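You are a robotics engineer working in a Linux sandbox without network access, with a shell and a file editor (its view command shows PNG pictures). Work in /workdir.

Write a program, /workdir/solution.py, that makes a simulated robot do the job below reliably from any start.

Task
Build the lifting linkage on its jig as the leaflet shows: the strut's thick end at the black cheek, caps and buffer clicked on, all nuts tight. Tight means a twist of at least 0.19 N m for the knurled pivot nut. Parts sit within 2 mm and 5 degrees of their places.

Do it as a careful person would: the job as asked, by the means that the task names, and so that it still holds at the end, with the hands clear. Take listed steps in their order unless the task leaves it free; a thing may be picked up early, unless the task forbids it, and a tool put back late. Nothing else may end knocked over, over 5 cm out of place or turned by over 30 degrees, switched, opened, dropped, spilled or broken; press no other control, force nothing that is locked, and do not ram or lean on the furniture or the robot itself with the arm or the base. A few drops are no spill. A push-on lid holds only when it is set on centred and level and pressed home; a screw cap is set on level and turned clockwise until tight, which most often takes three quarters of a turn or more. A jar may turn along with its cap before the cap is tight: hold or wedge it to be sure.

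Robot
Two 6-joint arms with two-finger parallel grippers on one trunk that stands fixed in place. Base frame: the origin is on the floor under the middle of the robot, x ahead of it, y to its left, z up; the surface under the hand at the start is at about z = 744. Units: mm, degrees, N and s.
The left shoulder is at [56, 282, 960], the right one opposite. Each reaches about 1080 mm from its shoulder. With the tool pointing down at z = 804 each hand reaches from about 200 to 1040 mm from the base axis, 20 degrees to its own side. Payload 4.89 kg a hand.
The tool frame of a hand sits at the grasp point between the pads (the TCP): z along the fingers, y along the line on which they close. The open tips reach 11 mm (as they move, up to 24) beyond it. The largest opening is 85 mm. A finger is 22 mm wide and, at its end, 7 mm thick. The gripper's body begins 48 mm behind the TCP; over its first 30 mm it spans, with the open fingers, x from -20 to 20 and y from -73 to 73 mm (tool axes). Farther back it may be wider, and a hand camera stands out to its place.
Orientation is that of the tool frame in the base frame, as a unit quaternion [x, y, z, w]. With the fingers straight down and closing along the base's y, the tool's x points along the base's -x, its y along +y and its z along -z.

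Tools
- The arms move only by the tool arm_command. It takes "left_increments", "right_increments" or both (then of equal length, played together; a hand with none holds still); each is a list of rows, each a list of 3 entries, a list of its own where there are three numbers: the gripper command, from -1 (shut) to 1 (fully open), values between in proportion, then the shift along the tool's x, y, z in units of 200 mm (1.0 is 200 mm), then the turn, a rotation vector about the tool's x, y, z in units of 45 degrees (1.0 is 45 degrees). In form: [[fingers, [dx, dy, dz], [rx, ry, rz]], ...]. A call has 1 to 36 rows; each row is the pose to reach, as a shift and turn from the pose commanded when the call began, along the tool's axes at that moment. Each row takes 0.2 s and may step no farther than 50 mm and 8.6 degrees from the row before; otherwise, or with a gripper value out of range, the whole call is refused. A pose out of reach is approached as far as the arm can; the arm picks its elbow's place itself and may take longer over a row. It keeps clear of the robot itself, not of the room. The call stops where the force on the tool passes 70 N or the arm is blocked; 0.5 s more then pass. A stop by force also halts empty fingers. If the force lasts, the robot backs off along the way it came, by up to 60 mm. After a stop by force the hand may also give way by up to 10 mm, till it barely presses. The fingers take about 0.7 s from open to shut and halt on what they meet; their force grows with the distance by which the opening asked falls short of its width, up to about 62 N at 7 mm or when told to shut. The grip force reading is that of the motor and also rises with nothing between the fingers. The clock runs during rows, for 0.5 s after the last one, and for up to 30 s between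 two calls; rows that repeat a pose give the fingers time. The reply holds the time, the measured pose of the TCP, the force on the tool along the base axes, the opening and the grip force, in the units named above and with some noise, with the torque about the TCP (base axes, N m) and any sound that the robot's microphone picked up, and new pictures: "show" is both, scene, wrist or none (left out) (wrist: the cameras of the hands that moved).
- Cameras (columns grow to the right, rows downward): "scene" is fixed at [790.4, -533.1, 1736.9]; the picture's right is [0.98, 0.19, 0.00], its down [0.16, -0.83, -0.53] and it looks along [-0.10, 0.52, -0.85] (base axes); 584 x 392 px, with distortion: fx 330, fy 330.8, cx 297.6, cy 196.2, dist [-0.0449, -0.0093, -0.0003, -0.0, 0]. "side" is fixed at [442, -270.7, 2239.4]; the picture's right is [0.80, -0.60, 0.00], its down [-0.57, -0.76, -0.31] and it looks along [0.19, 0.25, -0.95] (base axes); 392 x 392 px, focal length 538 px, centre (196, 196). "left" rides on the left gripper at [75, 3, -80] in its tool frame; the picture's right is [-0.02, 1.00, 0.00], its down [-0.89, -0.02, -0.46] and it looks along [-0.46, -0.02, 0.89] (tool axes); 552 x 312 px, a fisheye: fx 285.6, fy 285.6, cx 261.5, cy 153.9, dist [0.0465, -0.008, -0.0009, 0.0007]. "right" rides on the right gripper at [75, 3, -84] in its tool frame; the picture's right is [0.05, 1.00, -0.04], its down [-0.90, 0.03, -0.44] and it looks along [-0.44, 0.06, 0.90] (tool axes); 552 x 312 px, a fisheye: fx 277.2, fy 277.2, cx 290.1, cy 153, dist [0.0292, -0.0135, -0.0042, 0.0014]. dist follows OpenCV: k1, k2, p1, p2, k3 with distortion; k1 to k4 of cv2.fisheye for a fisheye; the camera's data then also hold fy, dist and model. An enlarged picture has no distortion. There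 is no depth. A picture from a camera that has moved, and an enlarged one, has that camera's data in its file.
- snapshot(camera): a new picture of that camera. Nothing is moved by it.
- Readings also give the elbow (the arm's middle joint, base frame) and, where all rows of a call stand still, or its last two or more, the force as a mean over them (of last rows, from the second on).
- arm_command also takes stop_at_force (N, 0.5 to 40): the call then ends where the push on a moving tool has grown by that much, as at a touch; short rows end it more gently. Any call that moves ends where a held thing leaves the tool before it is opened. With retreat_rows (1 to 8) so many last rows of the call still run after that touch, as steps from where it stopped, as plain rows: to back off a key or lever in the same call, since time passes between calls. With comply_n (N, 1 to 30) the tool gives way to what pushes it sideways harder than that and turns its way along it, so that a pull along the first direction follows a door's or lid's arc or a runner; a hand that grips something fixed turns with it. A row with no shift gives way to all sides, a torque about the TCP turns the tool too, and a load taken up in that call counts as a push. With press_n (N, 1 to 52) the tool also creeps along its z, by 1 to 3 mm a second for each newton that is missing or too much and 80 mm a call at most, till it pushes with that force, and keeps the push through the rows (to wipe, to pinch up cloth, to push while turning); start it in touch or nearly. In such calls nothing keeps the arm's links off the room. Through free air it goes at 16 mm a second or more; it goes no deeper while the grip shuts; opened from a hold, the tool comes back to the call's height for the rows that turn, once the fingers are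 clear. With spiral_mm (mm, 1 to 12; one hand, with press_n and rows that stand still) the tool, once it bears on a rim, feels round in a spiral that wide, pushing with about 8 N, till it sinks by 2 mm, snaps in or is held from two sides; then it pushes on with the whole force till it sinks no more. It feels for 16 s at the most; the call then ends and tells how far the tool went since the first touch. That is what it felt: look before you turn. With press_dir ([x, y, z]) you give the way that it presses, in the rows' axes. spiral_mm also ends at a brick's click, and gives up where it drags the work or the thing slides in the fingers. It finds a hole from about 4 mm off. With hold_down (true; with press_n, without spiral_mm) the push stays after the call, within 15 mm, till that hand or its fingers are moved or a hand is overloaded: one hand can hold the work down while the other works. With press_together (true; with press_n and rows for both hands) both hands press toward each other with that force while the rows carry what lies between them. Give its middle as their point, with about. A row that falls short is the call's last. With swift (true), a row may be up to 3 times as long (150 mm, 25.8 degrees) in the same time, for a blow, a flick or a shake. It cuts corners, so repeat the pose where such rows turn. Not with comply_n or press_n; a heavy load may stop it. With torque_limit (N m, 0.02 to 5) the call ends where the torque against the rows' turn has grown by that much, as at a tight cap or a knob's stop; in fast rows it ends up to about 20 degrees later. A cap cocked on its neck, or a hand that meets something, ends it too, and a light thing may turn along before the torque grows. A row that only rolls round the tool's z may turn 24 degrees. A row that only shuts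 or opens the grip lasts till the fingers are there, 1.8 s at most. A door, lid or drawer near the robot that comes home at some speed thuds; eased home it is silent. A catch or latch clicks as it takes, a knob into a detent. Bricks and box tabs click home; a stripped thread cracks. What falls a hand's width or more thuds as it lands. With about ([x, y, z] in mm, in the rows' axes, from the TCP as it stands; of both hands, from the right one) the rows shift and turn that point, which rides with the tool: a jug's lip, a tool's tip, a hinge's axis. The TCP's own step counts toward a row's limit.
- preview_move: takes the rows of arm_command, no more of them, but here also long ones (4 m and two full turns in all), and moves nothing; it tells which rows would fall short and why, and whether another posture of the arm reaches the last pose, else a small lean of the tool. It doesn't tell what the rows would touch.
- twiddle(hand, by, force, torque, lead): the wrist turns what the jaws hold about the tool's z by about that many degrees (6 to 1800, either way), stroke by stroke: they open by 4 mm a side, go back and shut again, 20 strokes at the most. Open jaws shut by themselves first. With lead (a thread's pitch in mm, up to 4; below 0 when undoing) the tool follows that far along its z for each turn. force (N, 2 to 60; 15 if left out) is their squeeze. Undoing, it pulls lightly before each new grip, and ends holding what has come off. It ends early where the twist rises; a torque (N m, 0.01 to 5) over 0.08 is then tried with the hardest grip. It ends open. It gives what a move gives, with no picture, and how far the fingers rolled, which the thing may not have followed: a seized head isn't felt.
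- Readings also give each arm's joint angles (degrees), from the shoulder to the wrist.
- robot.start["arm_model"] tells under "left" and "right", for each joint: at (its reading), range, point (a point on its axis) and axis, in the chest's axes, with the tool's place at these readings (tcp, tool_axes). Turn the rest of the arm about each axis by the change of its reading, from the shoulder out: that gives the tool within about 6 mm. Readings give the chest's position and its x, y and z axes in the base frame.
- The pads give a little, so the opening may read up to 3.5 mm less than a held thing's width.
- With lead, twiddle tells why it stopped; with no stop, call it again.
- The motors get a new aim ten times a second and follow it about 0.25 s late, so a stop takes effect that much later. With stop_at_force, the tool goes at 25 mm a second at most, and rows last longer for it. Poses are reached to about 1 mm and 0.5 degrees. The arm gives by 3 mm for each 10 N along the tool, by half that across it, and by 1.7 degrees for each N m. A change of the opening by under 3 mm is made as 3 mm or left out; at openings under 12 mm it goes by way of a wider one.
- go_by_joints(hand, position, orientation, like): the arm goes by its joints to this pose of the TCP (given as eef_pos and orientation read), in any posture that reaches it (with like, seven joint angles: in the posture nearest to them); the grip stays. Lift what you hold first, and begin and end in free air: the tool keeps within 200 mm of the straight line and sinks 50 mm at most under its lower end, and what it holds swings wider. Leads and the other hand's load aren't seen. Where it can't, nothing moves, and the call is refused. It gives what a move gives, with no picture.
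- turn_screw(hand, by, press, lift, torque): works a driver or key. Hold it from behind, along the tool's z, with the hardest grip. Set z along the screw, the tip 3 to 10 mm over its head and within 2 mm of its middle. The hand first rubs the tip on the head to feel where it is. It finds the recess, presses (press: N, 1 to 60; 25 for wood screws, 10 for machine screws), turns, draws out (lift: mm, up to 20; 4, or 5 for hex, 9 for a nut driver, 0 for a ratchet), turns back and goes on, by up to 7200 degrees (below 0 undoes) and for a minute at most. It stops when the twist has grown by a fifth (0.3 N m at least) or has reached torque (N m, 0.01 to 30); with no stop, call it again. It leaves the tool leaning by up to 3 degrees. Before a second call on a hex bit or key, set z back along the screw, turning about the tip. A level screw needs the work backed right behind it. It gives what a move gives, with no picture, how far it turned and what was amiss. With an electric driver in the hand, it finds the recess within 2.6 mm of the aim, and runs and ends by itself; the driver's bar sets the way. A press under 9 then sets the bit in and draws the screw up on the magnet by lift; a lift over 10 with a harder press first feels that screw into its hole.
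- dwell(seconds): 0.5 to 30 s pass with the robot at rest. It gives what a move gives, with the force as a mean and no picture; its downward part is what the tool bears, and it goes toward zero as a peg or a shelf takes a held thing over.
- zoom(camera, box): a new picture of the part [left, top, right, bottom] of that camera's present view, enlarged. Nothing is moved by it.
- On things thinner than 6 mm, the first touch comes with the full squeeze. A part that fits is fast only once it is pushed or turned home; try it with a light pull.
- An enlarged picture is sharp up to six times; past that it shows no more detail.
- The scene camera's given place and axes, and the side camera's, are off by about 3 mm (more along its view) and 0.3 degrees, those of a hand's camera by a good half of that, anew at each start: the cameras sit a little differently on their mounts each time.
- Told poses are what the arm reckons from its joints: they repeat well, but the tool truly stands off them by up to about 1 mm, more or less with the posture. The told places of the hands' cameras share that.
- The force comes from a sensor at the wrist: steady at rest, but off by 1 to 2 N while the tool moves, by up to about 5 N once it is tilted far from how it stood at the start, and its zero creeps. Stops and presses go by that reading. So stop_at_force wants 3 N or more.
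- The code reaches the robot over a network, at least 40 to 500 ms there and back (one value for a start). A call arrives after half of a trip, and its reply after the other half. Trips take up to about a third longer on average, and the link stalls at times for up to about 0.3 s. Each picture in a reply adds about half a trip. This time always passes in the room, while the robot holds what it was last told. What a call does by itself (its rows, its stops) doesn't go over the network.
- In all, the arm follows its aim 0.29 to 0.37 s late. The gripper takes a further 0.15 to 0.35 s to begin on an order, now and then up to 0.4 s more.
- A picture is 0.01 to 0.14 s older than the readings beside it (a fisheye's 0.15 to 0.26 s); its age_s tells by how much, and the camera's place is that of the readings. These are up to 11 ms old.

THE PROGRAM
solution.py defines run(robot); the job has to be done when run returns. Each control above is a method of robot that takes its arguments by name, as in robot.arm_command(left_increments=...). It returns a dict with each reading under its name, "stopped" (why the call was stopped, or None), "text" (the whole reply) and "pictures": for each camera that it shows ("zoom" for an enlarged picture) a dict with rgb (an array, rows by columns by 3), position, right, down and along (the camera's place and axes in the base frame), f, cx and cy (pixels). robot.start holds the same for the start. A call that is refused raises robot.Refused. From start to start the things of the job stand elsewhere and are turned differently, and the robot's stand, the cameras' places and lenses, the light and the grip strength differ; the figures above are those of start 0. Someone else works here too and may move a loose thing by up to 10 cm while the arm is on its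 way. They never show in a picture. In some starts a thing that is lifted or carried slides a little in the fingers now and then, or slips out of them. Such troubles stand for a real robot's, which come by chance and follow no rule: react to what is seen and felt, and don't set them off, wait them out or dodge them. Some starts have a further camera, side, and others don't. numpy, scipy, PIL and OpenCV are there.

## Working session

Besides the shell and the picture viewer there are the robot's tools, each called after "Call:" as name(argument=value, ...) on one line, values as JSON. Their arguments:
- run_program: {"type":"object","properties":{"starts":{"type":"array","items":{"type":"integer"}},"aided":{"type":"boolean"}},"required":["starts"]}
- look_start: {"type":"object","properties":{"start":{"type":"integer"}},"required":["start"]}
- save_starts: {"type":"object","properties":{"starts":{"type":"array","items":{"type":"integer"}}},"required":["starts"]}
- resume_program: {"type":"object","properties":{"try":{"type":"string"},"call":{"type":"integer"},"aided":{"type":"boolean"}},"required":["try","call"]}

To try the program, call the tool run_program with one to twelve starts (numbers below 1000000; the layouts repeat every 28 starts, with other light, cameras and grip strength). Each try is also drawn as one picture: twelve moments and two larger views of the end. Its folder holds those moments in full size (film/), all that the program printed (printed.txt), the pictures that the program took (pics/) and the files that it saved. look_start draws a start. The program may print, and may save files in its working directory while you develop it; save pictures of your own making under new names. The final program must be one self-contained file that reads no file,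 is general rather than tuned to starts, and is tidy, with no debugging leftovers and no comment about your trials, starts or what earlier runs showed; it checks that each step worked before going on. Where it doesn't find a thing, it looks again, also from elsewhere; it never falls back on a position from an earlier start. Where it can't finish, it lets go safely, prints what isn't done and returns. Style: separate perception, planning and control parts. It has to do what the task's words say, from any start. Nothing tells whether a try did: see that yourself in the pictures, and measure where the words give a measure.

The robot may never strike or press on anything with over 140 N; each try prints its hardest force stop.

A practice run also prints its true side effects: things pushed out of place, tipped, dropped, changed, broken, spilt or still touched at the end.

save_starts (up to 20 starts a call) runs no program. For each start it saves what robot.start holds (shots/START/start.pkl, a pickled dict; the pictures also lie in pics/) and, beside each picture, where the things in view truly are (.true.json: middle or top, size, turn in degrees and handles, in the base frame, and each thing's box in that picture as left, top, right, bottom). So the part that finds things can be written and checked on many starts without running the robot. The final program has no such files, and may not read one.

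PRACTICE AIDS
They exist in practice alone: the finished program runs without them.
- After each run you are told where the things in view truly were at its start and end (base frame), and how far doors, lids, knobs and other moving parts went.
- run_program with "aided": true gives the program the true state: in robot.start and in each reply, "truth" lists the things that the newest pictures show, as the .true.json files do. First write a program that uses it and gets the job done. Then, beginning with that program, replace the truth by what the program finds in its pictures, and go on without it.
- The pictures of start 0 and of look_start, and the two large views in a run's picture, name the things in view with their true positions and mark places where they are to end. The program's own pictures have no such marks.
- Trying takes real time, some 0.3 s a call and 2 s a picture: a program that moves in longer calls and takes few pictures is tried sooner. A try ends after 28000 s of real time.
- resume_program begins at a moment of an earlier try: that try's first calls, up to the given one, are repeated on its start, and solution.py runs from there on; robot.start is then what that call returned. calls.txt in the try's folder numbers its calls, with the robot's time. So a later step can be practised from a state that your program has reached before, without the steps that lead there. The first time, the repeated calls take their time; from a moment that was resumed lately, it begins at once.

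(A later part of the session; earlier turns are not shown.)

```bash
cd /workdir && cat dev/src/60_job*
```

```text
# ======================================================================================
# The job
# ======================================================================================

class Job:
    def __init__(self, robot):
        self.hands = {side: Hand(robot, side) for side in ("left", "right")}
        self.todo = leaflet()
        self.scene = self.planner = self.at_work = None
        self.fitters = {}
        self.camera_heights = cycle((1190, 1160, 1220))

    def call_on(self, side):
        """Takes the other hand out of the way of this one."""
        for hand in self.hands.values():
            rest = tool_pose((420, hand.sign * 560, 1090))
            if hand.side != side and norm(place_of(hand.pose) - place_of(rest)) > 20:
                hand.move(raised(hand.pose, 30), moved(hand.pose, (-60, 0, 70)), rest)
        self.at_work = side
        return self.hands.get(side)

    def overview(self):
        """Views of the whole bench, each time from another height."""
        views, height = [], next(self.camera_heights)
        for side in self.hands:
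            hand = self.call_on(side)
            hand.asked_opening = FULL_OPENING
            for x, pitch, ys in ((540, 18, (550, 330, 110)), (710, 8, (110, 330, 550))):
                for y in ys:
                    tool = tool_pose((0, 0, 0), pitch=pitch)
                    hand.move(moved(tool, (x, hand.sign * y, height) - place_of(tool @ hand.camera.mount)), rest=2)
                    views.append(hand.look_ahead())
        return views

    def view_jig(self, side, jig):
        """Views of the jig from several sides, by which to calibrate this hand's camera."""
        hand, views = self.call_on(side), []
        end = np.sign(jig[1, 0]) * hand.sign
        pocket, middle = shift(end * POCKET_X), shift(end * 50, -20)
        for spot, yaw, most_pitch in ((pocket, 0, 15), (pocket, -70, 0), (pocket, 0, -20),
                                      (pocket, 70, 0), (middle, 0, 0)):
            if tools := hand.reach.viewpoints(hand.camera.mount, place_of(jig @ spot), 260, yaw, most_pitch):
                hand.move(tools[0], rest=2)
                views.append(hand.look(carry(jig @ spot, lattice((-80, 0, 80), (-80, 0, 80), [0]))))
        return views

    def touch_jig(self, side):
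        """The height at which this hand feels a bare spot of the jig, if it reaches one."""
        hand, scene = self.call_on(side), self.scene
        spots = carry(scene.jig, lattice((-185, -75, -40, 0, 40, 75, 185), (0, -35, 35), [tip_reach(0)]))
        things = JIG_GUIDES.at(scene.jig) + union(part.solids for part in scene.parts)
        tools = [tool for tool in map(tool_pose, spots[norm(spots - place_of(scene.jig), axis=1).argsort()])
                 if things.distance(carry(tool, finger_points(0))).min() > 10]
        tool = max(tools, key=lambda tool: min(hand.reach.spare(raised(tool, 80)), 120), default=None)
        if tool is None or hand.reach.spare(raised(tool, 80)) < 5:
            return None
        hand.asked_opening = 0
        hand.go(raised(tool, 75), raised(tool, 20))
        if not hand.feel(raised(tool, -8), 4):
            raise Trouble("the jig is not felt where it was seen")
        hand.press(3)
        height = hand.pose[2, 3] - tip_reach(0)
        hand.go(raised(tool, 80))
        return height if abs(height - scene.jig[2, 3]) < 4 else None

    def prepare(self):
        """Finds the jig and the parts, and calibrates both hands on the jig."""
        for _ in range(3):
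            overview = self.overview()
            if (jig := Survey(overview).find_jig((742, 758))) is None:
                continue
            views = {side: self.view_jig(side, jig) for side in reversed(self.hands)}
            jigs = {side: calibrate(hand.camera, views[side], jig) for side, hand in self.hands.items()}
            if all(found is not None for found in jigs.values()):
                break
        else:
            raise Trouble("the jig is not found")
        for side, hand in self.hands.items():
            balance_white(hand.camera, views[side], jigs[side])
        self.scene = Scene(midway(*jigs.values()), Survey(overview))
        for side, hand in self.hands.items():
            felt = calibrate(hand.camera, views[side], jigs[side], self.touch_jig(side))
            jigs[side] = jigs[side] if felt is None else felt
        survey = Survey(overview)
        self.scene = Scene(midway(*jigs.values()), survey)
        self.planner = Planner(self.scene, {side: hand.reach for side, hand in self.hands.items()})
        self.fitters = {side: Fitter(hand, self.scene, self.planner, jigs[side])
                        for side, hand in self.hands.items()}
        for kind in KINDS:
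            for _ in range(self.scene.missing(kind)):
                self.look_for(kind, survey)
        self.scene.map_bench(survey)

    def nearest_fitter(self, place):
        spare = {side: hand.reach.spare(tool_pose((max(place[0], 520), place[1], 900)))
                 for side, hand in self.hands.items()}
        side = self.at_work if spare.get(self.at_work, 0) > 100 else max(spare, key=spare.get)
        self.call_on(side)
        return self.fitters[side]

    def look_for(self, kind, survey):
        """Looks closely at the places where this survey suggests a lost part, till it is found."""
        for pose in self.scene.suspects(survey, kind)[:4]:
            views = self.nearest_fitter(place_of(pose)).inspect(Part(kind, pose))
            if self.scene.confirm(Part(kind, pose), views):
                return

    def find_anew(self, part):
        """Searches around a part whose place is in doubt, for it and for what it may have knocked aside."""
        place = part.middle
        survey = Survey(self.nearest_fitter(place).look_around(place), place[:2] - 280, (560, 560))
        self.scene.parts.remove(part)
        knocked = self.scene.gone_from(survey, place)
        for other in knocked:
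            log('   KNOCKED', other.kind.name, other.middle.round())
            self.scene.parts.remove(other)
        for lost in (part, *knocked):
            self.look_for(lost.kind, survey)

    def advance(self, seat):
        """Takes the next step toward filling this seat."""
        scene, planner, kind = self.scene, self.planner, seat.kind
        if scene.missing(kind):
            survey = Survey(self.overview())
            self.look_for(kind, survey)
            scene.map_bench(survey)
        goal, in_the_way = scene.jig @ seat.pose, scene.in_the_way_of(seat)
        parts = in_the_way or scene.loose(kind)
        if len(in_the_way) > 1 or in_the_way and parts[0].kind is not kind:
            leg = planner.best_leg(parts)
        elif in_the_way and parts[0].is_over(goal) and kind is not NUT:
            parts[0].pose, parts[0].seat = goal, seat
            return self.push_down(parts[0])
        else:
            leg = planner.best_leg(parts, goal)
        leg = leg or planner.best_leg(scene.crowding(parts))
        if leg:
            return self.carry(leg, seat)
        scene.felt = Solids()
        for part in parts:
            if drag := planner.drag(part):
                side, tool, slide = drag
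                self.call_on(side)
                self.fitters[side].drag(tool, slide)
                return self.find_anew(part)
        raise Trouble(f"no {kind.name} is found within reach")

    def carry(self, leg, seat):
        self.call_on(leg.side)
        fitter, part = self.fitters[leg.side], leg.part
        build_in = fitter.screw_on if part.kind is NUT else fitter.put_on
        try:
            if not fitter.pick(leg):
                return
            if not leg.is_last:
                fitter.lift()
                fitter.set_down(leg.goal)
            elif build_in(leg, seat) and fitter.looks_seated(part):
                return
        except Trouble:
            self.recover(part, fitter)
            raise
        if part.seat:
            self.push_down(part)
        elif part.kind.is_round and tilt_of(part.pose) > 3:
            self.find_anew(part)

    def push_down(self, part):
        """Pushes on each end of a part with the fingertips, and so feels whether it is right down."""
        for _ in range(3):
            gaps = []
            for *point, opening in part.kind.pushes:
                if push := self.planner.push(part, carry(part.pose, point), opening):
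                    side, tool = push
                    self.call_on(side)
                    gaps.append(self.fitters[side].push(tool, opening, part.seat))
            log('   pushed', np.array(gaps))
            if gaps and min(gaps) < -min(part.seat.entry / 3, 4):
                self.find_anew(part)
                raise Trouble("it is not in its seat")
            if gaps and max(gaps) < 1.5:
                return
        raise Trouble("it does not go right down")

    def recover(self, part, fitter):
        """Frees the hand, and finds anew a part whose place is in doubt."""
        hand = fitter.hand
        if fitter.is_holding and part.seat is None:
            with suppress(Trouble):
                hand.go(raised(hand.pose, 40), stride=10)
                fitter.set_down(part.pose)
        if fitter.part is not None:
            fitter.give_up()
        if part.seat is None:
            self.find_anew(part)

    def build(self, seat):
        trouble = Trouble("there is no way to its seat")
        for _ in range(14):
            try:
                self.advance(seat)
            except Trouble as error:
                trouble = error
                if self.scene.is_filled(seat) or any(fitter.part for fitter in self.fitters.values()):
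                    break
            if self.scene.is_filled(seat):
                return
        raise trouble

    def withdraw(self):
        """Leaves both hands empty and well clear of the work."""
        for fitter in self.fitters.values():
            if fitter.part is not None:
                with suppress(Trouble):
                    fitter.give_up()
        with suppress(Trouble):
            self.call_on(None)

    def run(self):
        try:
            self.prepare()
            while self.todo:
                self.build(self.todo[0])
                self.todo.pop(0)
        except Trouble as trouble:
            print(f"Stopped: {trouble}. Not done: {', '.join(map(str, self.todo))}.")
        self.withdraw()


def run(robot):
    Job(robot).run()
```

```bash
cd /workdir && cat dev/src/50_control.py dev/src/55_fitter.py
```

```text
# ======================================================================================
# Control
# ======================================================================================

class Trouble(Exception):
    """A step did not go as planned."""


class Hand:
    """One arm with its gripper and its camera."""

    def __init__(self, robot, side):
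        self.robot, self.side = robot, side
        self.sign = 1 if side == "left" else -1
        self.reach = Reach(robot.start, side)
        self.reply = robot.snapshot(camera=side) | robot.start
        self.camera = HandCamera(self.reply["pictures"][side], self.pose)
        self.asked_opening = FULL_OPENING
        self.heard_snap = False

    def _reading(self, name):
        return self.reply[f"{self.side}_{name}"]

    @property
    def pose(self):
        pose = shift(*self._reading("eef_pos"))
        pose[:3, :3] = Rotation.from_quat(self._reading("orientation")).as_matrix()
        return pose

    @property
    def opening(self):
        return float(self._reading("opening"))

    @property
    def squeeze(self):
        return float(self._reading("gripper_force"))

    def twist_about(self, point):
        """The torque on the tool, in N m, about the upright through this point."""
        lever = (place_of(self.pose) - point) / 1000
        return (self._reading("wrist_torque") + np.cross(lever, self._reading("contact_force")))[2]

    def play(self, poses, origin=None, **options):
        """Plays these poses as rows from the present pose; returns why the call stopped, if it did."""
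        fingers = float(np.clip(2 * self.asked_opening / FULL_OPENING - 1, -1, 1))
        steps = [inv(self.pose if origin is None else origin) @ pose for pose in poses]
        rows = [[fingers, (place_of(s) / 200).round(7).tolist(), (turn_of(s) / 45).round(7).tolist()]
                for s in steps]
        try:
            self.reply = self.robot.arm_command(**{f"{self.side}_increments": rows}, **options)
        except self.robot.Refused as refusal:
            raise Trouble(f"the {self.side} arm refused to move ({refusal})") from refusal
        self.heard_snap |= "snap" in self.reply["text"].partition("heard:")[2].partition("\n")[0]
        return self.reply["stopped"]

    def move(self, *goals, stride=42.0, rest=0, **options):
        """Goes through the goals by straight lines, so many mm a row, and rests for some rows."""
        path = [self.reach.drawn_in(pose) for pose in path_through((self.pose, *goals), stride)]
        path += path[-1:] * rest
        for rows in np.array_split(path, -(-len(path) // 36)):
            stopped = self.play(rows, **options)
            if stopped:
                return stopped
            if not options and norm(place_of(self.pose) - place_of(rows[-1])) > 6:
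                return "fell short"
        return None

    def go(self, *goals, stride=42.0):
        """A move through free air."""
        stopped = self.move(*goals, stride=stride, rest=2)
        if stopped == "fell short" and norm(place_of(self.pose) - place_of(goals[-1])) < 30:
            stopped = self.move(goals[-1], rest=2)
        if stopped:
            raise Trouble(f"the {self.side} arm was stopped ({stopped})")

    def settle(self, goal):
        """Goes to a pose nearby, as exactly as the arm can."""
        for _ in range(3):
            self.go(goal, stride=15)
            if norm((place_of(self.pose) - place_of(goal))[:2]) < 0.35:
                break

    def feel(self, goal, force):
        """Goes slowly toward the goal; tells whether it met something."""
        return bool(self.move(goal, stride=4, stop_at_force=force))

    def press(self, force, rows=4, **options):
        """Bears straight down with this force."""
        self.play([self.pose] * rows, press_n=force, press_dir=(-self.pose[2, :3]).tolist(), **options)

    def push_home(self, force, height):
        """Presses till the tool is down at this height or sinks no more, and eases off again."""
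        for _ in range(4):
            before = self.pose[2, 3]
            self.press(force, 6 + int(min(max(before - height, 0), 20) / 2))
            if self.pose[2, 3] < height + 0.5 or self.pose[2, 3] > before - 0.3:
                break
        self.press(2)

    def set_fingers(self, opening):
        self.asked_opening = opening
        self.play([self.pose] * 2)

    def look(self, points):
        """An enlarged picture of these points of the base frame."""
        area = self.camera.box_around(carry(inv(self.pose), points))
        picture = self.robot.zoom(camera=self.side, box=area)["pictures"]["zoom"]
        return View(picture, self.camera, self.opening)

    def look_ahead(self):
        """A picture of all that lies before the camera."""
        rays = [(-62, 0, 100), (62, 0, 100), (0, -70, 100), (0, 70, 100)]
        return self.look(carry(self.pose @ self.camera.mount, rays))

    def look_over(self, points):
        """Pictures of those of the points that are in view; a long thing is taken in halves."""
        local = carry(inv(self.pose @ self.camera.mount), points)
        points = points[(abs(local[:, :2]) < local[:, 2:] * (0.7, 0.62)).all(1)]
        if len(points) < 4:
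            return []
        along = carry(inv(self.pose), points)[:, 0]
        if np.ptp(along) < 190:
            return [self.look(points)]
        return [self.look(points[abs(along - end) < 110]) for end in (along.min(), along.max())]
SNUG, TIGHT, AMPLY_TIGHT = 0.1, 0.21, 0.3                   # twists of a nut, in N m
TIGHTENING_STEPS = 16 * (1.5,) + 8 * (3,) + 8 * (9,)        # the longer ones serve pads that slip


class Fitter:
    """One hand at work: it looks at parts, takes them, carries them and puts them in place."""

    def __init__(self, hand, scene, planner, jig):
        self.hand, self.scene, self.planner = hand, scene, planner
        self.jig = jig                  # where this arm's own readings put the jig
        self.part = self.grasp = None
        self.hold = None                # the pose of the held part in the tool frame

    def can_go(self, tool):
        """Whether the open hand reaches this pose and touches nothing there."""
        points = carry(tool, finger_points(FULL_OPENING))
        return min(self.hand.reach.spare(tool), self.scene.over_ground(points).min(),
                   self.scene.solids().distance(points).min()) > 10

    def travel(self, tool):
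        self.hand.go(*self.planner.route(self.hand.side, self.hand.pose, tool))

    def bring_over(self, pose):
        """Carries the held part to this pose, or as low over it as is clear."""
        hand = self.hand
        hand.go(*self.planner.carrying_route(hand.side, hand.pose, self.holding_at(pose), self.part, self.hold),
                stride=30)

    def viewpoint(self, tool):
        """A pose above this one from which both ends of a long part are in view."""
        tool = raised(tool, 135) @ shift(90)
        while not self.can_go(tool) and tool[0, 3] > 450:
            tool = moved(tool, (-10, 0, 0))
        return tool

    def look_around(self, place):
        """Wide views of the bench around this place."""
        hand, views = self.hand, []
        hand.asked_opening = FULL_OPENING
        for aside in ((-90, -70, 0), (-90, 70, 0), (20, 0, 0)):
            tool = tool_pose(np.add((max(place[0], 520), place[1], self.scene.bench + 300), aside), pitch=12)
            while not self.can_go(tool) and tool[0, 3] > 450:
                tool = moved(tool, (-10, 5 * hand.sign, 0)) @ turn(y=-1)
            self.travel(tool)
            views.append(hand.look_ahead())
        return views

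    def inspect(self, part):
        """Views of a supposed part from several sides."""
        hand, views, size = self.hand, [], part.kind.radius + 14
        hand.asked_opening = FULL_OPENING
        for yaws in ((-80, -55, -30), (0,), (80, 55, 30)):
            tools = [tool for yaw in yaws
                     for tool in hand.reach.viewpoints(hand.camera.mount, part.middle, 175 + 1.1 * size, yaw)
                     if self.can_go(tool)]
            if tools:
                self.travel(tools[0])
                views.append(hand.look(part.middle + lattice((-size, size), (-size, size), [0])))
        return views

    def locate(self, part, views, reach):
        """Corrects a part's pose from a new look at it, together with the earlier views."""
        kind, newest = part.kind, self.hand.look_over(part.points)
        screens = self.scene.solids().near(place_of(part.pose), 200)
        freedom = ((3, 3, 0.7, 0, 0, 0) if kind.is_round else (3, 3, 2, 10, 1, 2) if kind.rolls
                   else (3, 3, 1.5, 0.5, 0.5, 2))
        rolls = kind.rolls if kind.rolls and not views else [0]
        views += newest
        pose = Matcher(views, kind.edges, part.pose, screens).search(
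            level_shifts(reach), freedom, turn(z=heading(part.pose))[:3, :3], lattice(rolls, [0], [0])).pose
        check = Matcher(newest, kind.edges, pose, screens).refine(pose, (1, 1, 1, 0, 0, 0))
        if check.support < kind.least_close_support:
            raise Trouble(f"the {kind.name} is not where it was seen")
        part.pose = pose

    def pick(self, leg):
        """Shuts the fingers on a part; returns False if a closer look calls for another grasp."""
        hand, part, grasp = self.hand, leg.part, leg.grasp
        part.pose = part.pose @ leg.taken_as
        hand.asked_opening = FULL_OPENING
        views = []
        if part.kind.radius > 100:
            self.travel(self.viewpoint(raised(part.pose @ grasp.tool, 35)))
            planned = part.pose
            self.locate(part, views, 6)
            if norm(turn_of(inv(planned) @ part.pose)) > 5:
                return False
        hand.asked_opening = grasp.opening
        self.travel(hovering(part.pose @ grasp.tool))
        self.locate(part, views, 6)
        hand.go(backed_off(part.pose @ grasp.tool, 22), stride=15)
        self.locate(part, views, 2)
        if hand.feel(part.pose @ grasp.tool, 6):
            self.scene.felt += finger_solids(grasp.opening).near((0, 0, 20), grasp.opening / 2).at(hand.pose)
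            raise Trouble("the fingers met something")
        hand.set_fingers(0)
        self.part, self.grasp, self.hold = part, grasp, inv(hand.pose) @ part.pose
        self.check_hold()
        return True

    def lift(self):
        hand = self.hand
        slide = self.planner.way_out(self.part, hand.pose, self.grasp)
        if slide.any():
            hand.feel(moved(hand.pose, slide + 1.5 * UP), 15)
        hand.go(raised(hand.pose, 25), stride=10)
        self.check_hold()

    def check_hold(self):
        """Makes sure that the part is between the fingers, and finds how it sits there."""
        hand, kind = self.hand, self.part.kind
        if not self.is_holding:
            raise Trouble(f"the {kind.name} is not in the fingers")
        views = hand.look_over(carry(hand.pose @ self.hold, kind.skin))
        tool = views[0].tool
        pads, axes, spin = tool @ shift(z=15), tool[:3, :3], 0 if kind.is_round else 1
        on_pads = inv(pads) @ tool @ self.hold
        screens = self.scene.solids(without=self.part).near(place_of(tool), 90) + kind.solids.at(tool @ self.hold)
        matcher = Matcher(views, edges_at(on_pads, kind.edges), pads, screens)
        fit = matcher.refine(pads, (0.5, 1, 0, 0.5, 1, spin), axes=axes)
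        if fit.seen < 35:
            return
        if kind is not BAR:         # whose ends are out of view
            slid = matcher.search(lattice(np.r_[-8:9], [0], np.r_[-4:11:2]), (3, 0.7, 3, 0.5, 5, spin),
                                  axes=axes, turns=lattice([0], np.r_[-18:19:2], [0]))
            fit = slid if slid.support > fit.support + 0.15 else fit
        if fit.support < 0.35:
            raise Trouble(f"the {kind.name} has turned in the fingers")
        self.hold = inv(tool) @ fit.pose @ on_pads

    @property
    def is_holding(self):
        return self.part is not None and -4.5 < self.hand.opening - self.grasp.width < 2

    def holding_at(self, pose):
        """The tool pose that puts the held part at this pose."""
        return pose @ inv(self.hold)

    def gap(self, goal):
        """How far the held part is above this pose."""
        return (self.hand.pose @ self.hold)[2, 3] - goal[2, 3]

    def look_at_seat(self, seat):
        span = np.linspace(-1, 1, 9) * (seat.kind.radius + 40)
        return self.hand.look_over(carry(self.jig @ seat.pose, lattice(span, span, [0])))

    def _screens(self):
        """All that may hide a piece of the jig, where this arm finds it."""
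        solids = self.scene.solids(without=self.part).near(place_of(self.jig), 220)
        solids = solids.at(self.jig @ inv(self.scene.jig))
        return solids if self.part is None else solids + self.part.kind.solids.at(self.hand.pose @ self.hold)

    def locate_jig(self, views, without=None):
        matcher = Matcher(views, self.scene.assembly_edges(without), self.jig, self._screens())
        fit = matcher.search(level_shifts(3), (1.5, 1.5, 0, 0, 0, 0.15))
        if fit.support < 0.3:
            raise Trouble("the jig does not look as it should")
        self.jig = fit.pose

    def insert(self, leg, seat):
        """Brings the held part on to its pins or into its pocket."""
        hand = self.hand
        on_jig = inv(self.scene.jig) @ leg.goal
        unturned = THREAD_LENGTH if seat.kind is NUT else 0.0
        self.lift()
        self.bring_over(raised(self.jig @ on_jig, seat.entry + 14))
        for attempt in range(3):
            self.check_hold()
            self.locate_jig(self.look_at_seat(seat))
            goal = self.jig @ on_jig
            hand.settle(self.holding_at(raised(goal, seat.entry + 3)))
            hand.heard_snap = False
            hand.feel(raised(hand.pose, unturned - self.gap(goal) - 1.5), 8)
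            if not self.is_holding:
                raise Trouble(f"the {seat.kind.name} has slipped out")
            if attempt and self.gap(goal) > seat.entry - 2.5:
                hand.press(12, spiral_mm=4)
            if seat.force == FIRM or self.gap(goal) > unturned + 1:
                hand.push_home(seat.force, hand.pose[2, 3] - self.gap(goal) + unturned)
            if self.gap(goal) < seat.entry - 2.5:
                return
            hand.go(raised(hand.pose, 30), stride=10)
        raise Trouble(f"the {seat.kind.name} does not go in")

    def put_on(self, leg, seat):
        """Puts the held part in its seat and lets go; tells whether it was felt or heard to go home."""
        self.insert(leg, seat)
        is_home = self.hand.heard_snap if seat.kind in (CAP, BUFFER) else self.gap(self.jig @ seat.pose) < 2
        self.part.pose, self.part.seat = self.scene.jig @ seat.pose, seat
        self.let_go()
        return is_home

    def screw_on(self, leg, seat):
        """Screws the held nut tight and lets go. If the fingers lose it, it stays on its pin to be taken anew."""
        nut, twist = self.part, 0.0
        if not nut.is_over(leg.goal):
            self.insert(leg, seat)
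        with suppress(Trouble):
            twist = self.screw(self.jig @ seat.pose)
        nut.pose = raised(self.scene.jig @ seat.pose, np.clip(self.gap(self.jig @ seat.pose), 0, THREAD_LENGTH))
        nut.seat = seat if twist > SNUG else None
        if SNUG < twist < TIGHT:
            print(f"The {seat} may not be tight: the pads slip on it at {twist:.2f} N m.")
        self.let_go()
        return twist > SNUG

    def screw(self, goal):
        """Runs the held nut down with a light grip and tightens it with a hard one; returns the twist."""
        hand, grasp, gap = self.hand, self.grasp, self.gap(goal)
        nut = hand.pose @ self.hold
        home = shift(*place_of(nut)[:2], goal[2, 3]) @ turn(z=heading(nut))
        first, last = self.planner.stroke(hand.side, self.part, home, grasp)
        pace = 22.0 if grasp.tool[2, 2] < -0.999 else 12.0

        def tool_at(angle):
            return self.holding_at(raised(home, max(gap - 0.5, 0)) @ turn(z=angle))

        def sweep(opening, start, end):
            nonlocal gap
            angles = np.linspace(start, end, int(np.ceil(abs(end - start) / pace)) + 1)
            hand.asked_opening = opening
            hand.play([tool_at(angle) for angle in angles], origin=tool_at(start), swift=True)
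            gap -= THREAD_PITCH * max(start - end, 0) / 360
            return hand.twist_about(place_of(home))

        angle = twist = 0.0
        while twist < TIGHT and gap > -5 and first - last > 25:
            sweep(grasp.width - 2, angle, last)
            if hand.squeeze < 5:
                break
            idle, angle = sweep(grasp.opening, last, first), first
            log('   stroke', round(gap,1), first, last, '%.2f'%idle)
            if norm(place_of(hand.pose) - place_of(tool_at(first))) > 1:
                hand.go(tool_at(first))
            for step in TIGHTENING_STEPS if gap < 0 else ():
                twist, angle = max(twist, sweep(0, angle, angle - step) - idle), angle - step
                log('   probe %.2f'%twist)
                if twist > AMPLY_TIGHT or angle < (first - 11 if twist < SNUG else last + 12):
                    break
        return twist

    def looks_seated(self, part):
        hand, kind, seat = self.hand, part.kind, part.seat
        if kind.radius > 100:
            self.travel(self.viewpoint(hand.pose))
        goal = self.jig @ seat.pose
        views = hand.look_over(carry(goal, kind.skin))
        with suppress(Trouble):
            self.locate_jig(views if kind.radius > 100 else self.look_at_seat(seat), without=part)
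        goal = self.jig @ seat.pose
        tilt = 0.3 if kind.is_round else 3
        fit = Matcher(views, kind.edges, goal, self._screens()).search(
            lattice([0], [0], np.arange(-1, seat.entry + 3)), (0.1, 0.1, 5, tilt, tilt, 0))
        return fit.support > 0.5 and abs(carry(fit.pose, kind.footing) - carry(goal, kind.footing)).max() < 1.4

    def push(self, tool, opening, seat):
        """Bears down with the fingertips; returns how far above this tool pose they come to rest."""
        hand, tool = self.hand, self.jig @ inv(self.scene.jig) @ tool
        hand.asked_opening = opening
        self.travel(raised(tool, seat.entry + 12))
        hand.feel(raised(tool, -1), 6)
        hand.push_home(seat.force, tool[2, 3])
        gap = hand.pose[2, 3] - tool[2, 3]
        hand.go(raised(hand.pose, 45), stride=15)
        return gap

    def drag(self, tool, slide):
        """Draws along whatever the fingertips meet at about this pose."""
        hand = self.hand
        hand.asked_opening = 0
        self.travel(raised(tool, 20))
        if hand.feel(raised(tool, -20), 5):
            hand.press(8)
            hand.feel(moved(hand.pose, slide - 2 * UP), 20)
        hand.go(raised(hand.pose, 45), stride=15)

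    def set_down(self, goal):
        self.bring_over(raised(goal, 20))
        self.check_hold()
        self.hand.feel(self.holding_at(raised(goal, -1.5)), 5)
        self.part.pose = goal
        self.let_go()

    def give_up(self):
        """Lowers what is still held on to whatever lies below, and lets go of it."""
        hand, part = self.hand, self.part
        if self.is_holding:
            hand.feel(raised(hand.pose, -150), 6)
        if part.seat is None:
            part.pose = hand.pose @ self.hold
        self.let_go()

    def let_go(self):
        self.hand.set_fingers(self.grasp.opening)
        self.part = None
        self.hand.go(backed_off(self.hand.pose, 35), stride=15)
```

```bash
cd /workdir && cat dev/src/20_models.py; cat dev/dbg.py; cat dev/drv.py
```

```text
# ======================================================================================
# Models of the hand, the jig and the parts
# ======================================================================================

FULL_OPENING = 85.4
FIRM = 52.0
POINTING_DOWN = turn(y=180)


def tip_reach(opening):
    """How far the fingertips stand beyond the TCP; the fingers swing on links."""
    return np.sqrt(57.5 ** 2 - (37 - (FULL_OPENING - opening) / 2) ** 2) - 33


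def finger_solids(opening):
    """Both fingers and the palm, in the tool frame."""
    y, tip = opening / 2, tip_reach(opening)
    link = shift(0, 13.2, -77.5) @ turn(x=-np.degrees(np.arcsin((y - 5.7) / 57.5)))
    finger = (box((-11, 11), (y, y + 8), (tip - 38, tip))
              + box((-8, 8), (y + 8, y + 15), (tip - 32, tip - 10))
              + box((-14, 14), (y + 2, y + 22), (tip - 46, tip - 32))
              + box((-14, 14), (y + 14, y + 32), (-85, tip - 44))
              + box((-20, 20), (-6, 6), (0, 63.5)).at(link))
    return finger + finger.at(turn(z=180)) + box((-38, 38), (-42, 42), (-150, -66), 30)


def finger_points(opening):
    """Points on the hand's outside, its camera included, in the tool frame."""
    y, tip = opening / 2, tip_reach(opening)
    levels = ((0, 11, 8), (5, 11, 8), (10, 11, 13), (17, 11, 15), (25, 11, 17), (33, 14, 21),
              (40, 20, 25), (46, 20, 32), (60, 20, 34))
    finger = np.vstack([lattice(np.linspace(-x, x, 6), np.linspace(y, y + out, 3), [tip - back])
                        for back, x, out in levels])
    body = lattice(np.linspace(-55, 100, 14), [-20, 0, 20], [-66])
    return np.vstack([finger, finger * (1, -1, 1), body])


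POCKET_X, PIN_Y, EYE_X = 140.0, 42.0, 122.4
JIG_HEIGHT = 10.0
THREAD_PITCH, THREAD_LENGTH = 1.5, 9.0
JIG_HALF = (204.0, 84.0)
PINS = ((0, -PIN_Y), (0, PIN_Y))
COLUMN_STUD, HEAD_STUD, BUFFER_PEG = (18, -10), (-18, 10), (-14, 0)

# The jig's frame lies in the middle of its top face, with x from COLUMN to HEAD.
JIG_MARKS = np.vstack([frame(24, 50, 0, (s * POCKET_X, 0)) for s in (-1, 1)]
                      + [frame(30, 8, 0, (s * 62, -72)) for s in (-1, 1)]
                      + [ring(5.35, 0.2, at) for at in product((-194, 194), (-74, 74))])
JIG_RIM = frame(*JIG_HALF, 0, corner=8)
JIG_GUIDES = union((box((-35.3, 35.3), (62.3, 69.3), (0, 6.7))
                    + box((28.3, 35.3), (45, 62.3), (0, 6.7))
                    + box((-35.3, -28.3), (45, 62.3), (0, 6.7))).at(shift(x) @ turn(z=angle))
                   for x in (-POCKET_X, POCKET_X) for angle in (0, 180))
JIG_SOLIDS = JIG_GUIDES + box(*[(-half, half) for half in JIG_HALF], (-JIG_HEIGHT, 0), 6)


@dataclass(frozen=True, eq=False)
class Grasp:
    tool: np.ndarray                # the tool's pose in the part's frame
    width: float
    cost: float
    slack: float = 7.0              # by how much wider the fingers come and go

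    @property
    def opening(self):
        return self.width + self.slack

    @cached_property
    def points(self):
        """The outside of the hand, open and shut, in the tool frame."""
        return np.vstack([finger_points(self.opening), finger_points(self.width)[::3]])


def grasps(at, width, floor, yaws=(0,), pitches=(0,), depth=7.0, cost=0.0, about=np.eye(4)):
    """Grasps of a point, pitched about the closing axis, with the fingertips kept above a floor."""
    result = []
    for yaw, pitch in product(yaws, sorted({sign * pitch for pitch in pitches for sign in (-1, 1)})):
        slant = np.radians(abs(pitch))
        beyond = min(depth, (at[2] - floor - 11 * np.sin(slant)) / np.cos(slant))
        aside = np.sign(pitch) * min(5.0, 11 * np.tan(slant)) * (beyond < 3)
        tool = (shift(*at) @ about @ turn(z=yaw) @ POINTING_DOWN @ turn(y=pitch)
                @ shift(aside, 0, beyond + abs(aside) * np.tan(slant) - tip_reach(width)))
        result.append(Grasp(tool, width, cost))
    return result


def plate_grasps():
    """Grasps across a cheek; the shallow ones serve where it leans with one edge on the bench."""
    return [grasp for y in (0, -12, 12, -24, 24, -36, 36)
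            for floor, pitches, cost in ((1.3, (0, 8, 16), 0), (4.2, (0,), 20))
            for grasp in grasps((0, y, 4.5), 56, floor, (-90, 90), pitches, cost=cost + (y / 16) ** 2)]


ROUND_PITCHES = (0, 8, 16, 24, 32, 40)


@dataclass(frozen=True, eq=False)
class Kind:
    """A kind of part. Its frame has z upward when the part is built in."""
    name: str
    count: int
    solids: Solids
    edges: np.ndarray
    face: float                     # height of the flat outline by which it is searched for
    colours: tuple                  # pairs of a colour's name and points that show it
    least_support: float            # below this, a fit from afar is taken for something else
    grasps: list
    pushes: tuple                   # where fingertips can push it home: x, y, z and their opening
    symmetries: tuple = (np.eye(4),)
    rests: tuple = (0.0,)           # heights of its frame over the bench, as it may be found
    rolls: tuple = ()               # the angles about its length at which it may lie, if it can roll
    least_close_support: float = 0.45

    @cached_property
    def radius(self):
        return norm(self.edges[:, :2], axis=1).max()

    @cached_property
    def skin(self):
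        return self.solids.skin()

    @cached_property
    def middle(self):
        return np.array([0, 0, (self.skin[:, 2].max() / 2) if self.is_round else self.face])

    @cached_property
    def tumbles(self):
        """The turns about its middle by which it may have come to lie after a fall."""
        if self.is_round:
            turns = [turn(z=angle) @ turn(y=tilt) for tilt in range(0, 181, 30)
                     for angle in (range(0, 360, 20 if tilt == 90 else 30) if tilt % 180 else [0])]
        else:
            depth, length = np.ptp(self.edges[:, 1::-1], axis=0)
            turns = [turn(y=pitch) @ turn(x=roll)
                     for roll in self.rolls[::2] or np.linspace(-20, 20, 3 + 2 * int(depth / 60))
                     for pitch in np.linspace(-16, 16, 3 + 2 * int(length / 50))]
        return [shift(*self.middle) @ turned @ shift(*-self.middle) for turned in turns]

    @property
    def footing(self):
        return self.colours[0][1]

    @property
    def is_round(self):
        return self.symmetries is ANY_TURN


ANY_TURN = tuple(turn(z=angle) for angle in range(0, 360, 15))
HALF_TURN = (np.eye(4), turn(z=180))
PLATE = box((-28, 28), (-62, 62), (0, 7.6), 5)
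PLATE_RIM = frame(28, 62, 7.4, corner=6)


def pinned_cheek(name, colour, stud, pegs):
    solids = PLATE + post(7, (8, 15), stud) + post(4, (15, 28.3), stud)
    edges = [PLATE_RIM, ring(7, 14.6, stud), ring(4, 28.3, stud), ring(2.7, 29.6, stud)]
    for at in PINS:
        solids += post(6, (8, 39.7), at) + post(5, (39.7, 55.7), at)
        edges += [ring(6, 39.7, at), ring(4.6, 55.7, at), ring(3.6, 56.5, at),
                  outline(6, (*at, 20), (*at, 38), 3)]
    for at in pegs:
        solids += post(4, (8, 15.6), at)
        edges += [ring(4, 15.6, at), ring(2.7, 17, at)]
    by_pin = [grasp for at in PINS for grasp in grasps(
        (*at, 33), 12, 10, range(0, 360, 45), (0, 15, 30), depth=12, cost=8)]
    by_pin = [grasp for grasp in by_pin
              if solids.distance(carry(grasp.tool, finger_points(grasp.opening))).min() > 2]
    return Kind(name, 1, solids, np.vstack(edges), 7.4,
                ((colour, lattice((-20, 20), (-54, -30, 30, 54), [8])),), 0.52, plate_grasps() + by_pin,
                tuple((*at, 56.5, 0) for at in PINS))


def outer_cheek(name, colour):
    edges = np.vstack([frame(28, 62, 8, corner=6)] + [ring(6.3, 8, at) for at in PINS])
    return Kind(name, 1, PLATE, edges, 8.0, ((colour, lattice((-18, 18), (-52, -20, 20, 52), [8])),),
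                0.55, plate_grasps(), ((0, -19, 8, 0), (0, 19, 8, 0)), HALF_TURN, rests=(12.0, 0.0))


def linkage_bar():
    eyes = ((-POCKET_X, 0), (POCKET_X, 0))
    solids = box((-128, 128), (-13, 13), (0, 21.5)) + union(post(16.4, (0, 21), at) for at in eyes)
    edges = [ring(*rim, at) for at in eyes for rim in ((9.9, 21), (10.9, 22), (16.4, 21.5))]
    edges += [line((-124, y, 21.5), (124, y, 21.5), 5) for y in (-12.9, 12.9)]
    holds = [grasp for x in (0, -15, 15, -30, 30, -45, 45)
             for floor, pitches, cost in ((3, (0, 10, 20), 0), (12, (0,), 20))
             for grasp in grasps((x, 0, 12), 26, floor, (0,), pitches, 9, cost + (x / 10) ** 2)]
    return Kind("linkage bar", 2, solids, np.vstack(edges), 21.5,
                (("metal", lattice(range(-120, 121, 30), [0], [22])),), 0.6, holds,
                ((-118, 0, 22, 0), (118, 0, 22, 0)), HALF_TURN)


def gas_strut():
    """Its frame lies on its axis between the eyes, with x from the thick end to the rod's."""
    eyes = ((-EYE_X, 0), (EYE_X, 0))
    solids = ((post(9.3, (-108.4, 19.5)) + post(3.9, (-114, 114))).at(turn(y=90))
              + union(post(9, (-3.3, 3.3), at) for at in eyes))
    edges = [ring(radius, side * z, at) for at in eyes for side in (-1, 1)
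             for radius, z in ((4.4, 3.35), (5, 4), (8.4, 4), (9, 3.35))]
    edges += [outline(9.3, (-105, 0, 0), (17, 0, 0), 2.5), outline(3.9, (24, 0, 0), (104, 0, 0), 3)]
    edges += [edges_at(turn(y=90), ring(9.4, x)) for x in (-60, -31.5)]
    colours = (("black", lattice((-100, -85, -70, -20, -5, 10), [0], [0])),
               ("white", lattice((-50, -46, -42), [0], [0])))
    holds = grasps((-30, 0, 0), 18.6, -11, (0, 180), (0, 12, 24))
    holds += [grasp for x, cost in ((-30, 2), (-60, 16), (0, 16)) for roll in range(-90, 90, 10)
              for grasp in grasps((x, 0, 0), 18.6, -4, (0, 180), cost=cost, about=turn(x=roll))]
    return Kind("gas strut", 1, solids, np.vstack(edges), 0.0, colours, 0.42, holds,
                ((-90, 0, 9.3, 0), (95, 0, 3.9, 0)), (np.eye(4), turn(x=180)),
                rests=(20.0, 12.0), rolls=tuple(range(-80, 91, 10)), least_close_support=0.33)


def plug(name, count, colour, radius, height, chamfer):
    """A closed plastic cylinder that is pushed on to a stud."""
    shoulder, top = height - chamfer, radius - chamfer
    edges = [ring(radius, shoulder), ring(top, height), ring(radius, 0.3), ring(4.6, 0),
             outline(radius, (0, 0, 1), (0, 0, shoulder))]
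    return Kind(name, count, post(radius, (0, shoulder)) + post(top, (shoulder, height)),
                np.vstack(edges), shoulder, ((colour, ring(top / 2, height)[::4, :3]),), 0.56,
                grasps((0, 0, 0.6 * height), 2 * radius, 1.5, pitches=ROUND_PITCHES),
                ((0, 0, height, 0),), ANY_TURN)


COLUMN_CHEEK = pinned_cheek("pinned column cheek", "black", COLUMN_STUD, [BUFFER_PEG])
HEAD_CHEEK = pinned_cheek("pinned head cheek", "white", HEAD_STUD, [])
OUTER_COLUMN_CHEEK = outer_cheek("outer column cheek", "black")
OUTER_HEAD_CHEEK = outer_cheek("outer head cheek", "white")
BAR = linkage_bar()
STRUT = gas_strut()
CAP = plug("eye cap", 2, "red", 7.9, 9.6, 1.1)
BUFFER = plug("buffer", 1, "yellow", 9.5, 19.6, 2.0)
BUSH = Kind("flanged bush", 4, post(14, (0, 2.7)) + post(9.5, (2.7, 23.7)),
            np.vstack([ring(13.9, 2.7), ring(9.5, 23.7), ring(8.3, 25.6), ring(6.9, 25.6),
                       ring(13.9, 0.3), ring(6.9, 0), outline(9.5, (0, 0, 8), (0, 0, 23))]),
            24.6, (("bronze", ring(8.2, 25)[::4, :3]), ("hole", ring(2, 25)[::5, :3])), 0.39,
            grasps((0, 0, 17), 19, 6, pitches=ROUND_PITCHES, depth=9), ((0, 0, 25.6, 15),), ANY_TURN)
NUT = Kind("knurled pivot nut", 4, post(13.9, (0, 12)),
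           np.vstack([ring(5.3, 12), ring(13.8, 12), ring(5.3, 0), ring(13.2, 0)]),
           12.0, (("metal", ring(9.5, 12)[::4, :3]), ("hole", ring(1.5, 12)[::5, :3])), 0.63,
           grasps((0, 0, 7), 27.8, 2.5, pitches=ROUND_PITCHES), ((0, 0, 12, 15),), ANY_TURN)
KINDS = (COLUMN_CHEEK, HEAD_CHEEK, OUTER_COLUMN_CHEEK, OUTER_HEAD_CHEEK, BAR, STRUT,
         CAP, BUFFER, BUSH, NUT)

# Each colour as a share of white, and the least and the most by which the light may scale it.
COLOURS = {"white": ((0.9, 0.88, 0.85), 0.7, 1.5), "black": ((0.25, 0.25, 0.25), 0.2, 1.6),
           "metal": ((0.55, 0.54, 0.52), 0.6, 2.0), "hole": ((0.05, 0.05, 0.04), 0.0, 4.0),
           "red": ((0.82, 0.26, 0.18), 0.6, 1.4), "yellow": ((0.95, 0.78, 0.2), 0.7, 1.4),
           "bronze": ((0.43, 0.36, 0.19), 0.6, 1.6)}


@dataclass(frozen=True, eq=False)
class Seat:
    """Where a part belongs, in the jig's frame."""
    kind: Kind
    where: str
    pose: np.ndarray
    entry: float                    # how far above its place the part first meets a pin or a guide
    force: float = 15.0             # the push that it may take to get there

    def __str__(self):
        return f"{self.kind.name} {self.where}"


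def leaflet():
    """The seats in the order of the leaflet."""
    column, head = shift(-POCKET_X), shift(POCKET_X)
    studs = {"column": column @ shift(*COLUMN_STUD), "head": head @ shift(*HEAD_STUD)}
    rows = {"rear": PIN_Y, "front": -PIN_Y}
    pins = {f"on the {row} {end} pin": cheek @ shift(0, y)
            for end, cheek in (("column", column), ("head", head)) for row, y in rows.items()}
    slant = np.degrees(np.arctan2(*place_of(studs["head"])[1::-1]))
    return [Seat(COLUMN_CHEEK, "in its pocket", column, 6.7),
            Seat(HEAD_CHEEK, "in its pocket", head, 6.7),
            Seat(STRUT, "on the studs", shift(z=19) @ turn(z=slant), 14.6),
            *(Seat(CAP, f"on the {end} stud", raised(stud, 23), 6.6, FIRM) for end, stud in studs.items()),
            Seat(BUFFER, "on its peg", column @ shift(*BUFFER_PEG, 8), 9.0, FIRM),
            *(Seat(BUSH, where, raised(pin, 8), 48.5) for where, pin in pins.items()),
            *(Seat(BAR, f"on the {row} bushes", shift(0, y, 11.2), 22.4, FIRM) for row, y in rows.items()),
            Seat(OUTER_COLUMN_CHEEK, "on its pins", raised(column, 33.6), 22.9),
            Seat(OUTER_HEAD_CHEEK, "on its pins", raised(head, 33.6), 22.9),
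            *(Seat(NUT, where, raised(pin, 41.6), 14.9) for where, pin in pins.items())]
import pickle, time, sys, traceback
np.set_printoptions(suppress=True, precision=2, linewidth=200)
cv2.setNumThreads(1)
LOG=open('log.txt','a'); PICS=[]; NCALL=[0]; SPENT={}
def log(*a): print(*a,file=LOG,flush=True)
class Spy:
    def __init__(s,r): s._r=r; s.start=r.start; s.Refused=r.Refused
    def __getattr__(s,n):
        f=getattr(s._r,n)
        def g(**k):
            t0=time.time(); r=f(**k); NCALL[0]+=1; dt=time.time()-t0; SPENT[n]=SPENT.get(n,0)+dt
            if n in ('zoom','snapshot'): return r
            h=k.get('hand') or ('left' if 'left_increments' in k else 'right')
            extra=[l for l in r['text'].split('\n') if not l.startswith(('left','right','chest','time'))]
            log('  #%d'%NCALL[0],n[:3],h[0],'rows',len(k.get(h+'_increments',[])),{a:(np.round(np.array(b,float),2).tolist()) for a,b in k.items() if 'incr' not in a and a!='hand'} or '','t',r.get('time'),'r%.0f'%dt,'p',r.get(h+'_eef_pos'),'F',r.get(h+'_contact_force'),'M',r.get(h+'_wrist_torque'),'o',r.get(h+'_opening'),r.get(h+'_gripper_force'),' | '.join(extra)[:330])
            return r
        return g
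_vi=View.__init__
def _init(s,picture,camera,opening):
    _vi(s,picture,camera,opening); s.n=NCALL[0]
    PICS.append(dict(n=s.n,picture={k:v for k,v in picture.items() if k!='rgb'},told=camera.told_mount,mount=camera.mount,opening=opening,cam=id(camera)))
View.__init__=_init
def savepics(): pickle.dump(PICS,open('pics.pkl','wb')); pickle.dump(FITS,open('fits.pkl','wb'))
FITS=[]; DEPTH=[0]
def _wrapfit(name):
    f=getattr(Matcher,name)
    def g(s,*a,**k):
        DEPTH[0]+=1; r=f(s,*a,**k); DEPTH[0]-=1
        fr=sys._getframe(1)
        while fr.f_code.co_name.startswith('<'): fr=fr.f_back
        who=fr.f_code.co_name
        if DEPTH[0]==0 and who not in ('fit','find_jig','calibrate','fitted'):
            A=k.get('axes',np.eye(3))
            FITS.append(dict(who=who,views=[v.n for v,_,_ in s.shown],edges=[np.float32(e) for _,e,_ in s.shown],guess=s.guess,pose=r.pose))
            log('   F%d'%(len(FITS)-1),who,'sup %.2f n %d'%(r.support,r.seen),(place_of(r.pose)-place_of(s.guess))@A,turn_of(r.pose@inv(s.guess))@A)
        return r
    setattr(Matcher,name,g)
_wrapfit('refine'); _wrapfit('search')
_ti=Trouble.__init__
def _tinit(s,*a,**k): _ti(s,*a,**k); log('TROUBLE',type(s).__name__,a[:1])
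Trouble.__init__=_tinit
class _P(pickle.Pickler):
    def persistent_id(s,o):
        if isinstance(o,Spy): return ('robot',)
        if isinstance(o,Kind): return ('kind',o.name)
        if isinstance(o,type) and globals().get(o.__name__) is o and o.__module__==Job.__module__: return ('cls',o.__name__)
class _U(pickle.Unpickler):
    def persistent_load(s,i): return s.robot if i[0]=='robot' else globals()[i[1]] if i[0]=='cls' else [k for k in KINDS if k.name==i[1]][0]
_jb=Job.build; _ALL=leaflet()
def _build(s,seat):
    log('SEAT',[str(x) for x in _ALL].index(str(seat)),seat,'call',NCALL[0],'cpu %.0f'%time.process_time(),{k:round(v) for k,v in SPENT.items()},'t=',max(h.reply['time'] for h in s.hands.values()))
    try:
        with open('state%02d.pkl'%([str(x) for x in _ALL].index(str(seat))),'wb') as f:
            import gzip
            with gzip.GzipFile(fileobj=f,mode='wb',compresslevel=1) as z: _P(z).dump(s)
    except Exception as e: log('nosave',e)
    savepics(); return _jb(s,seat)
Job.build=_build
_fp=Fitter.pick
def _pick(s,leg):
    part=leg.part
    a=part.pose@leg.taken_as@leg.grasp.tool
    log(' LEG',leg.side,part.kind.name,'last' if leg.is_last else 'stop','cost %.1f w %.0f'%(leg.cost,leg.grasp.width),place_of(part.pose).round(),lean_and_yaw(a).round(),'->',place_of(leg.goal).round(1),lean_and_yaw(leg.goal@leg.grasp.tool).round())
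    return _fp(s,leg)
Fitter.pick=_pick
_fg=Fitter.gap
def _gap(s,g): r=_fg(s,g); log('   gap %.2f'%r); return r
Fitter.gap=_gap
_idf=identify
def identify(views,kind,guess,screens):
    r=_idf(views,kind,guess,screens); m=Matcher(views,kind.edges,r.pose,screens+kind.solids.at(r.pose))
    FITS.append(dict(who='identify',views=[v.n for v,_,_ in m.shown],all=[v.n for v in views],edges=[np.float32(e) for _,e,_ in m.shown],guess=guess,pose=r.pose,kind=kind.name,screens=screens.prisms))
    log('   F%d identify'%(len(FITS)-1),[v.n for v in views]); return r
_sus=Scene.suspects
def _suspects(s,survey,kind):
    import gzip
    with gzip.open('scene%03d.pkl'%NCALL[0],'wb',compresslevel=1) as z: _P(z).dump((s,kind,[v.n for v in survey.views],survey.corner,survey.size,[v.camera.white for v in survey.views]))
    r=_sus(s,survey,kind); log('   SUSPECTS',NCALL[0],[place_of(p).round().tolist() for p in r[:4]]); return r
Scene.suspects=_suspects
def restore(robot,path,call):
    import gzip
    u=_U(gzip.open(path)); u.robot=robot; job=u.load()
    for h in job.hands.values(): h.reply=robot.start
    NCALL[0]=call
    return job
go=run
def run(robot):
    t=time.time()
    try: go(Spy(robot))
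    except Exception: log(traceback.format_exc())
    finally: savepics(); log('END real %.0f cpu %.0f mem %d'%(time.time()-t,time.process_time(),__import__('resource').getrusage(0).ru_maxrss/1024))
def go(robot):
    job=restore(robot,'/workdir/runs/027_start39/state14.pkl',487)
    h=min(job.hands.values(),key=lambda h:h.pose[2,3]); T0=h.pose.copy(); c=place_of(T0); h.asked_opening=0
    def at(a): return moved(T0,(0,0,0),(0,0,-a))
    a=0
    for step in 8*(.75,)+12*(1.5,):
        h.play([at(a),at(a+step)],origin=at(a),swift=True); a+=step
    h.set_fingers(36); h.go(raised(h.pose,80))
```

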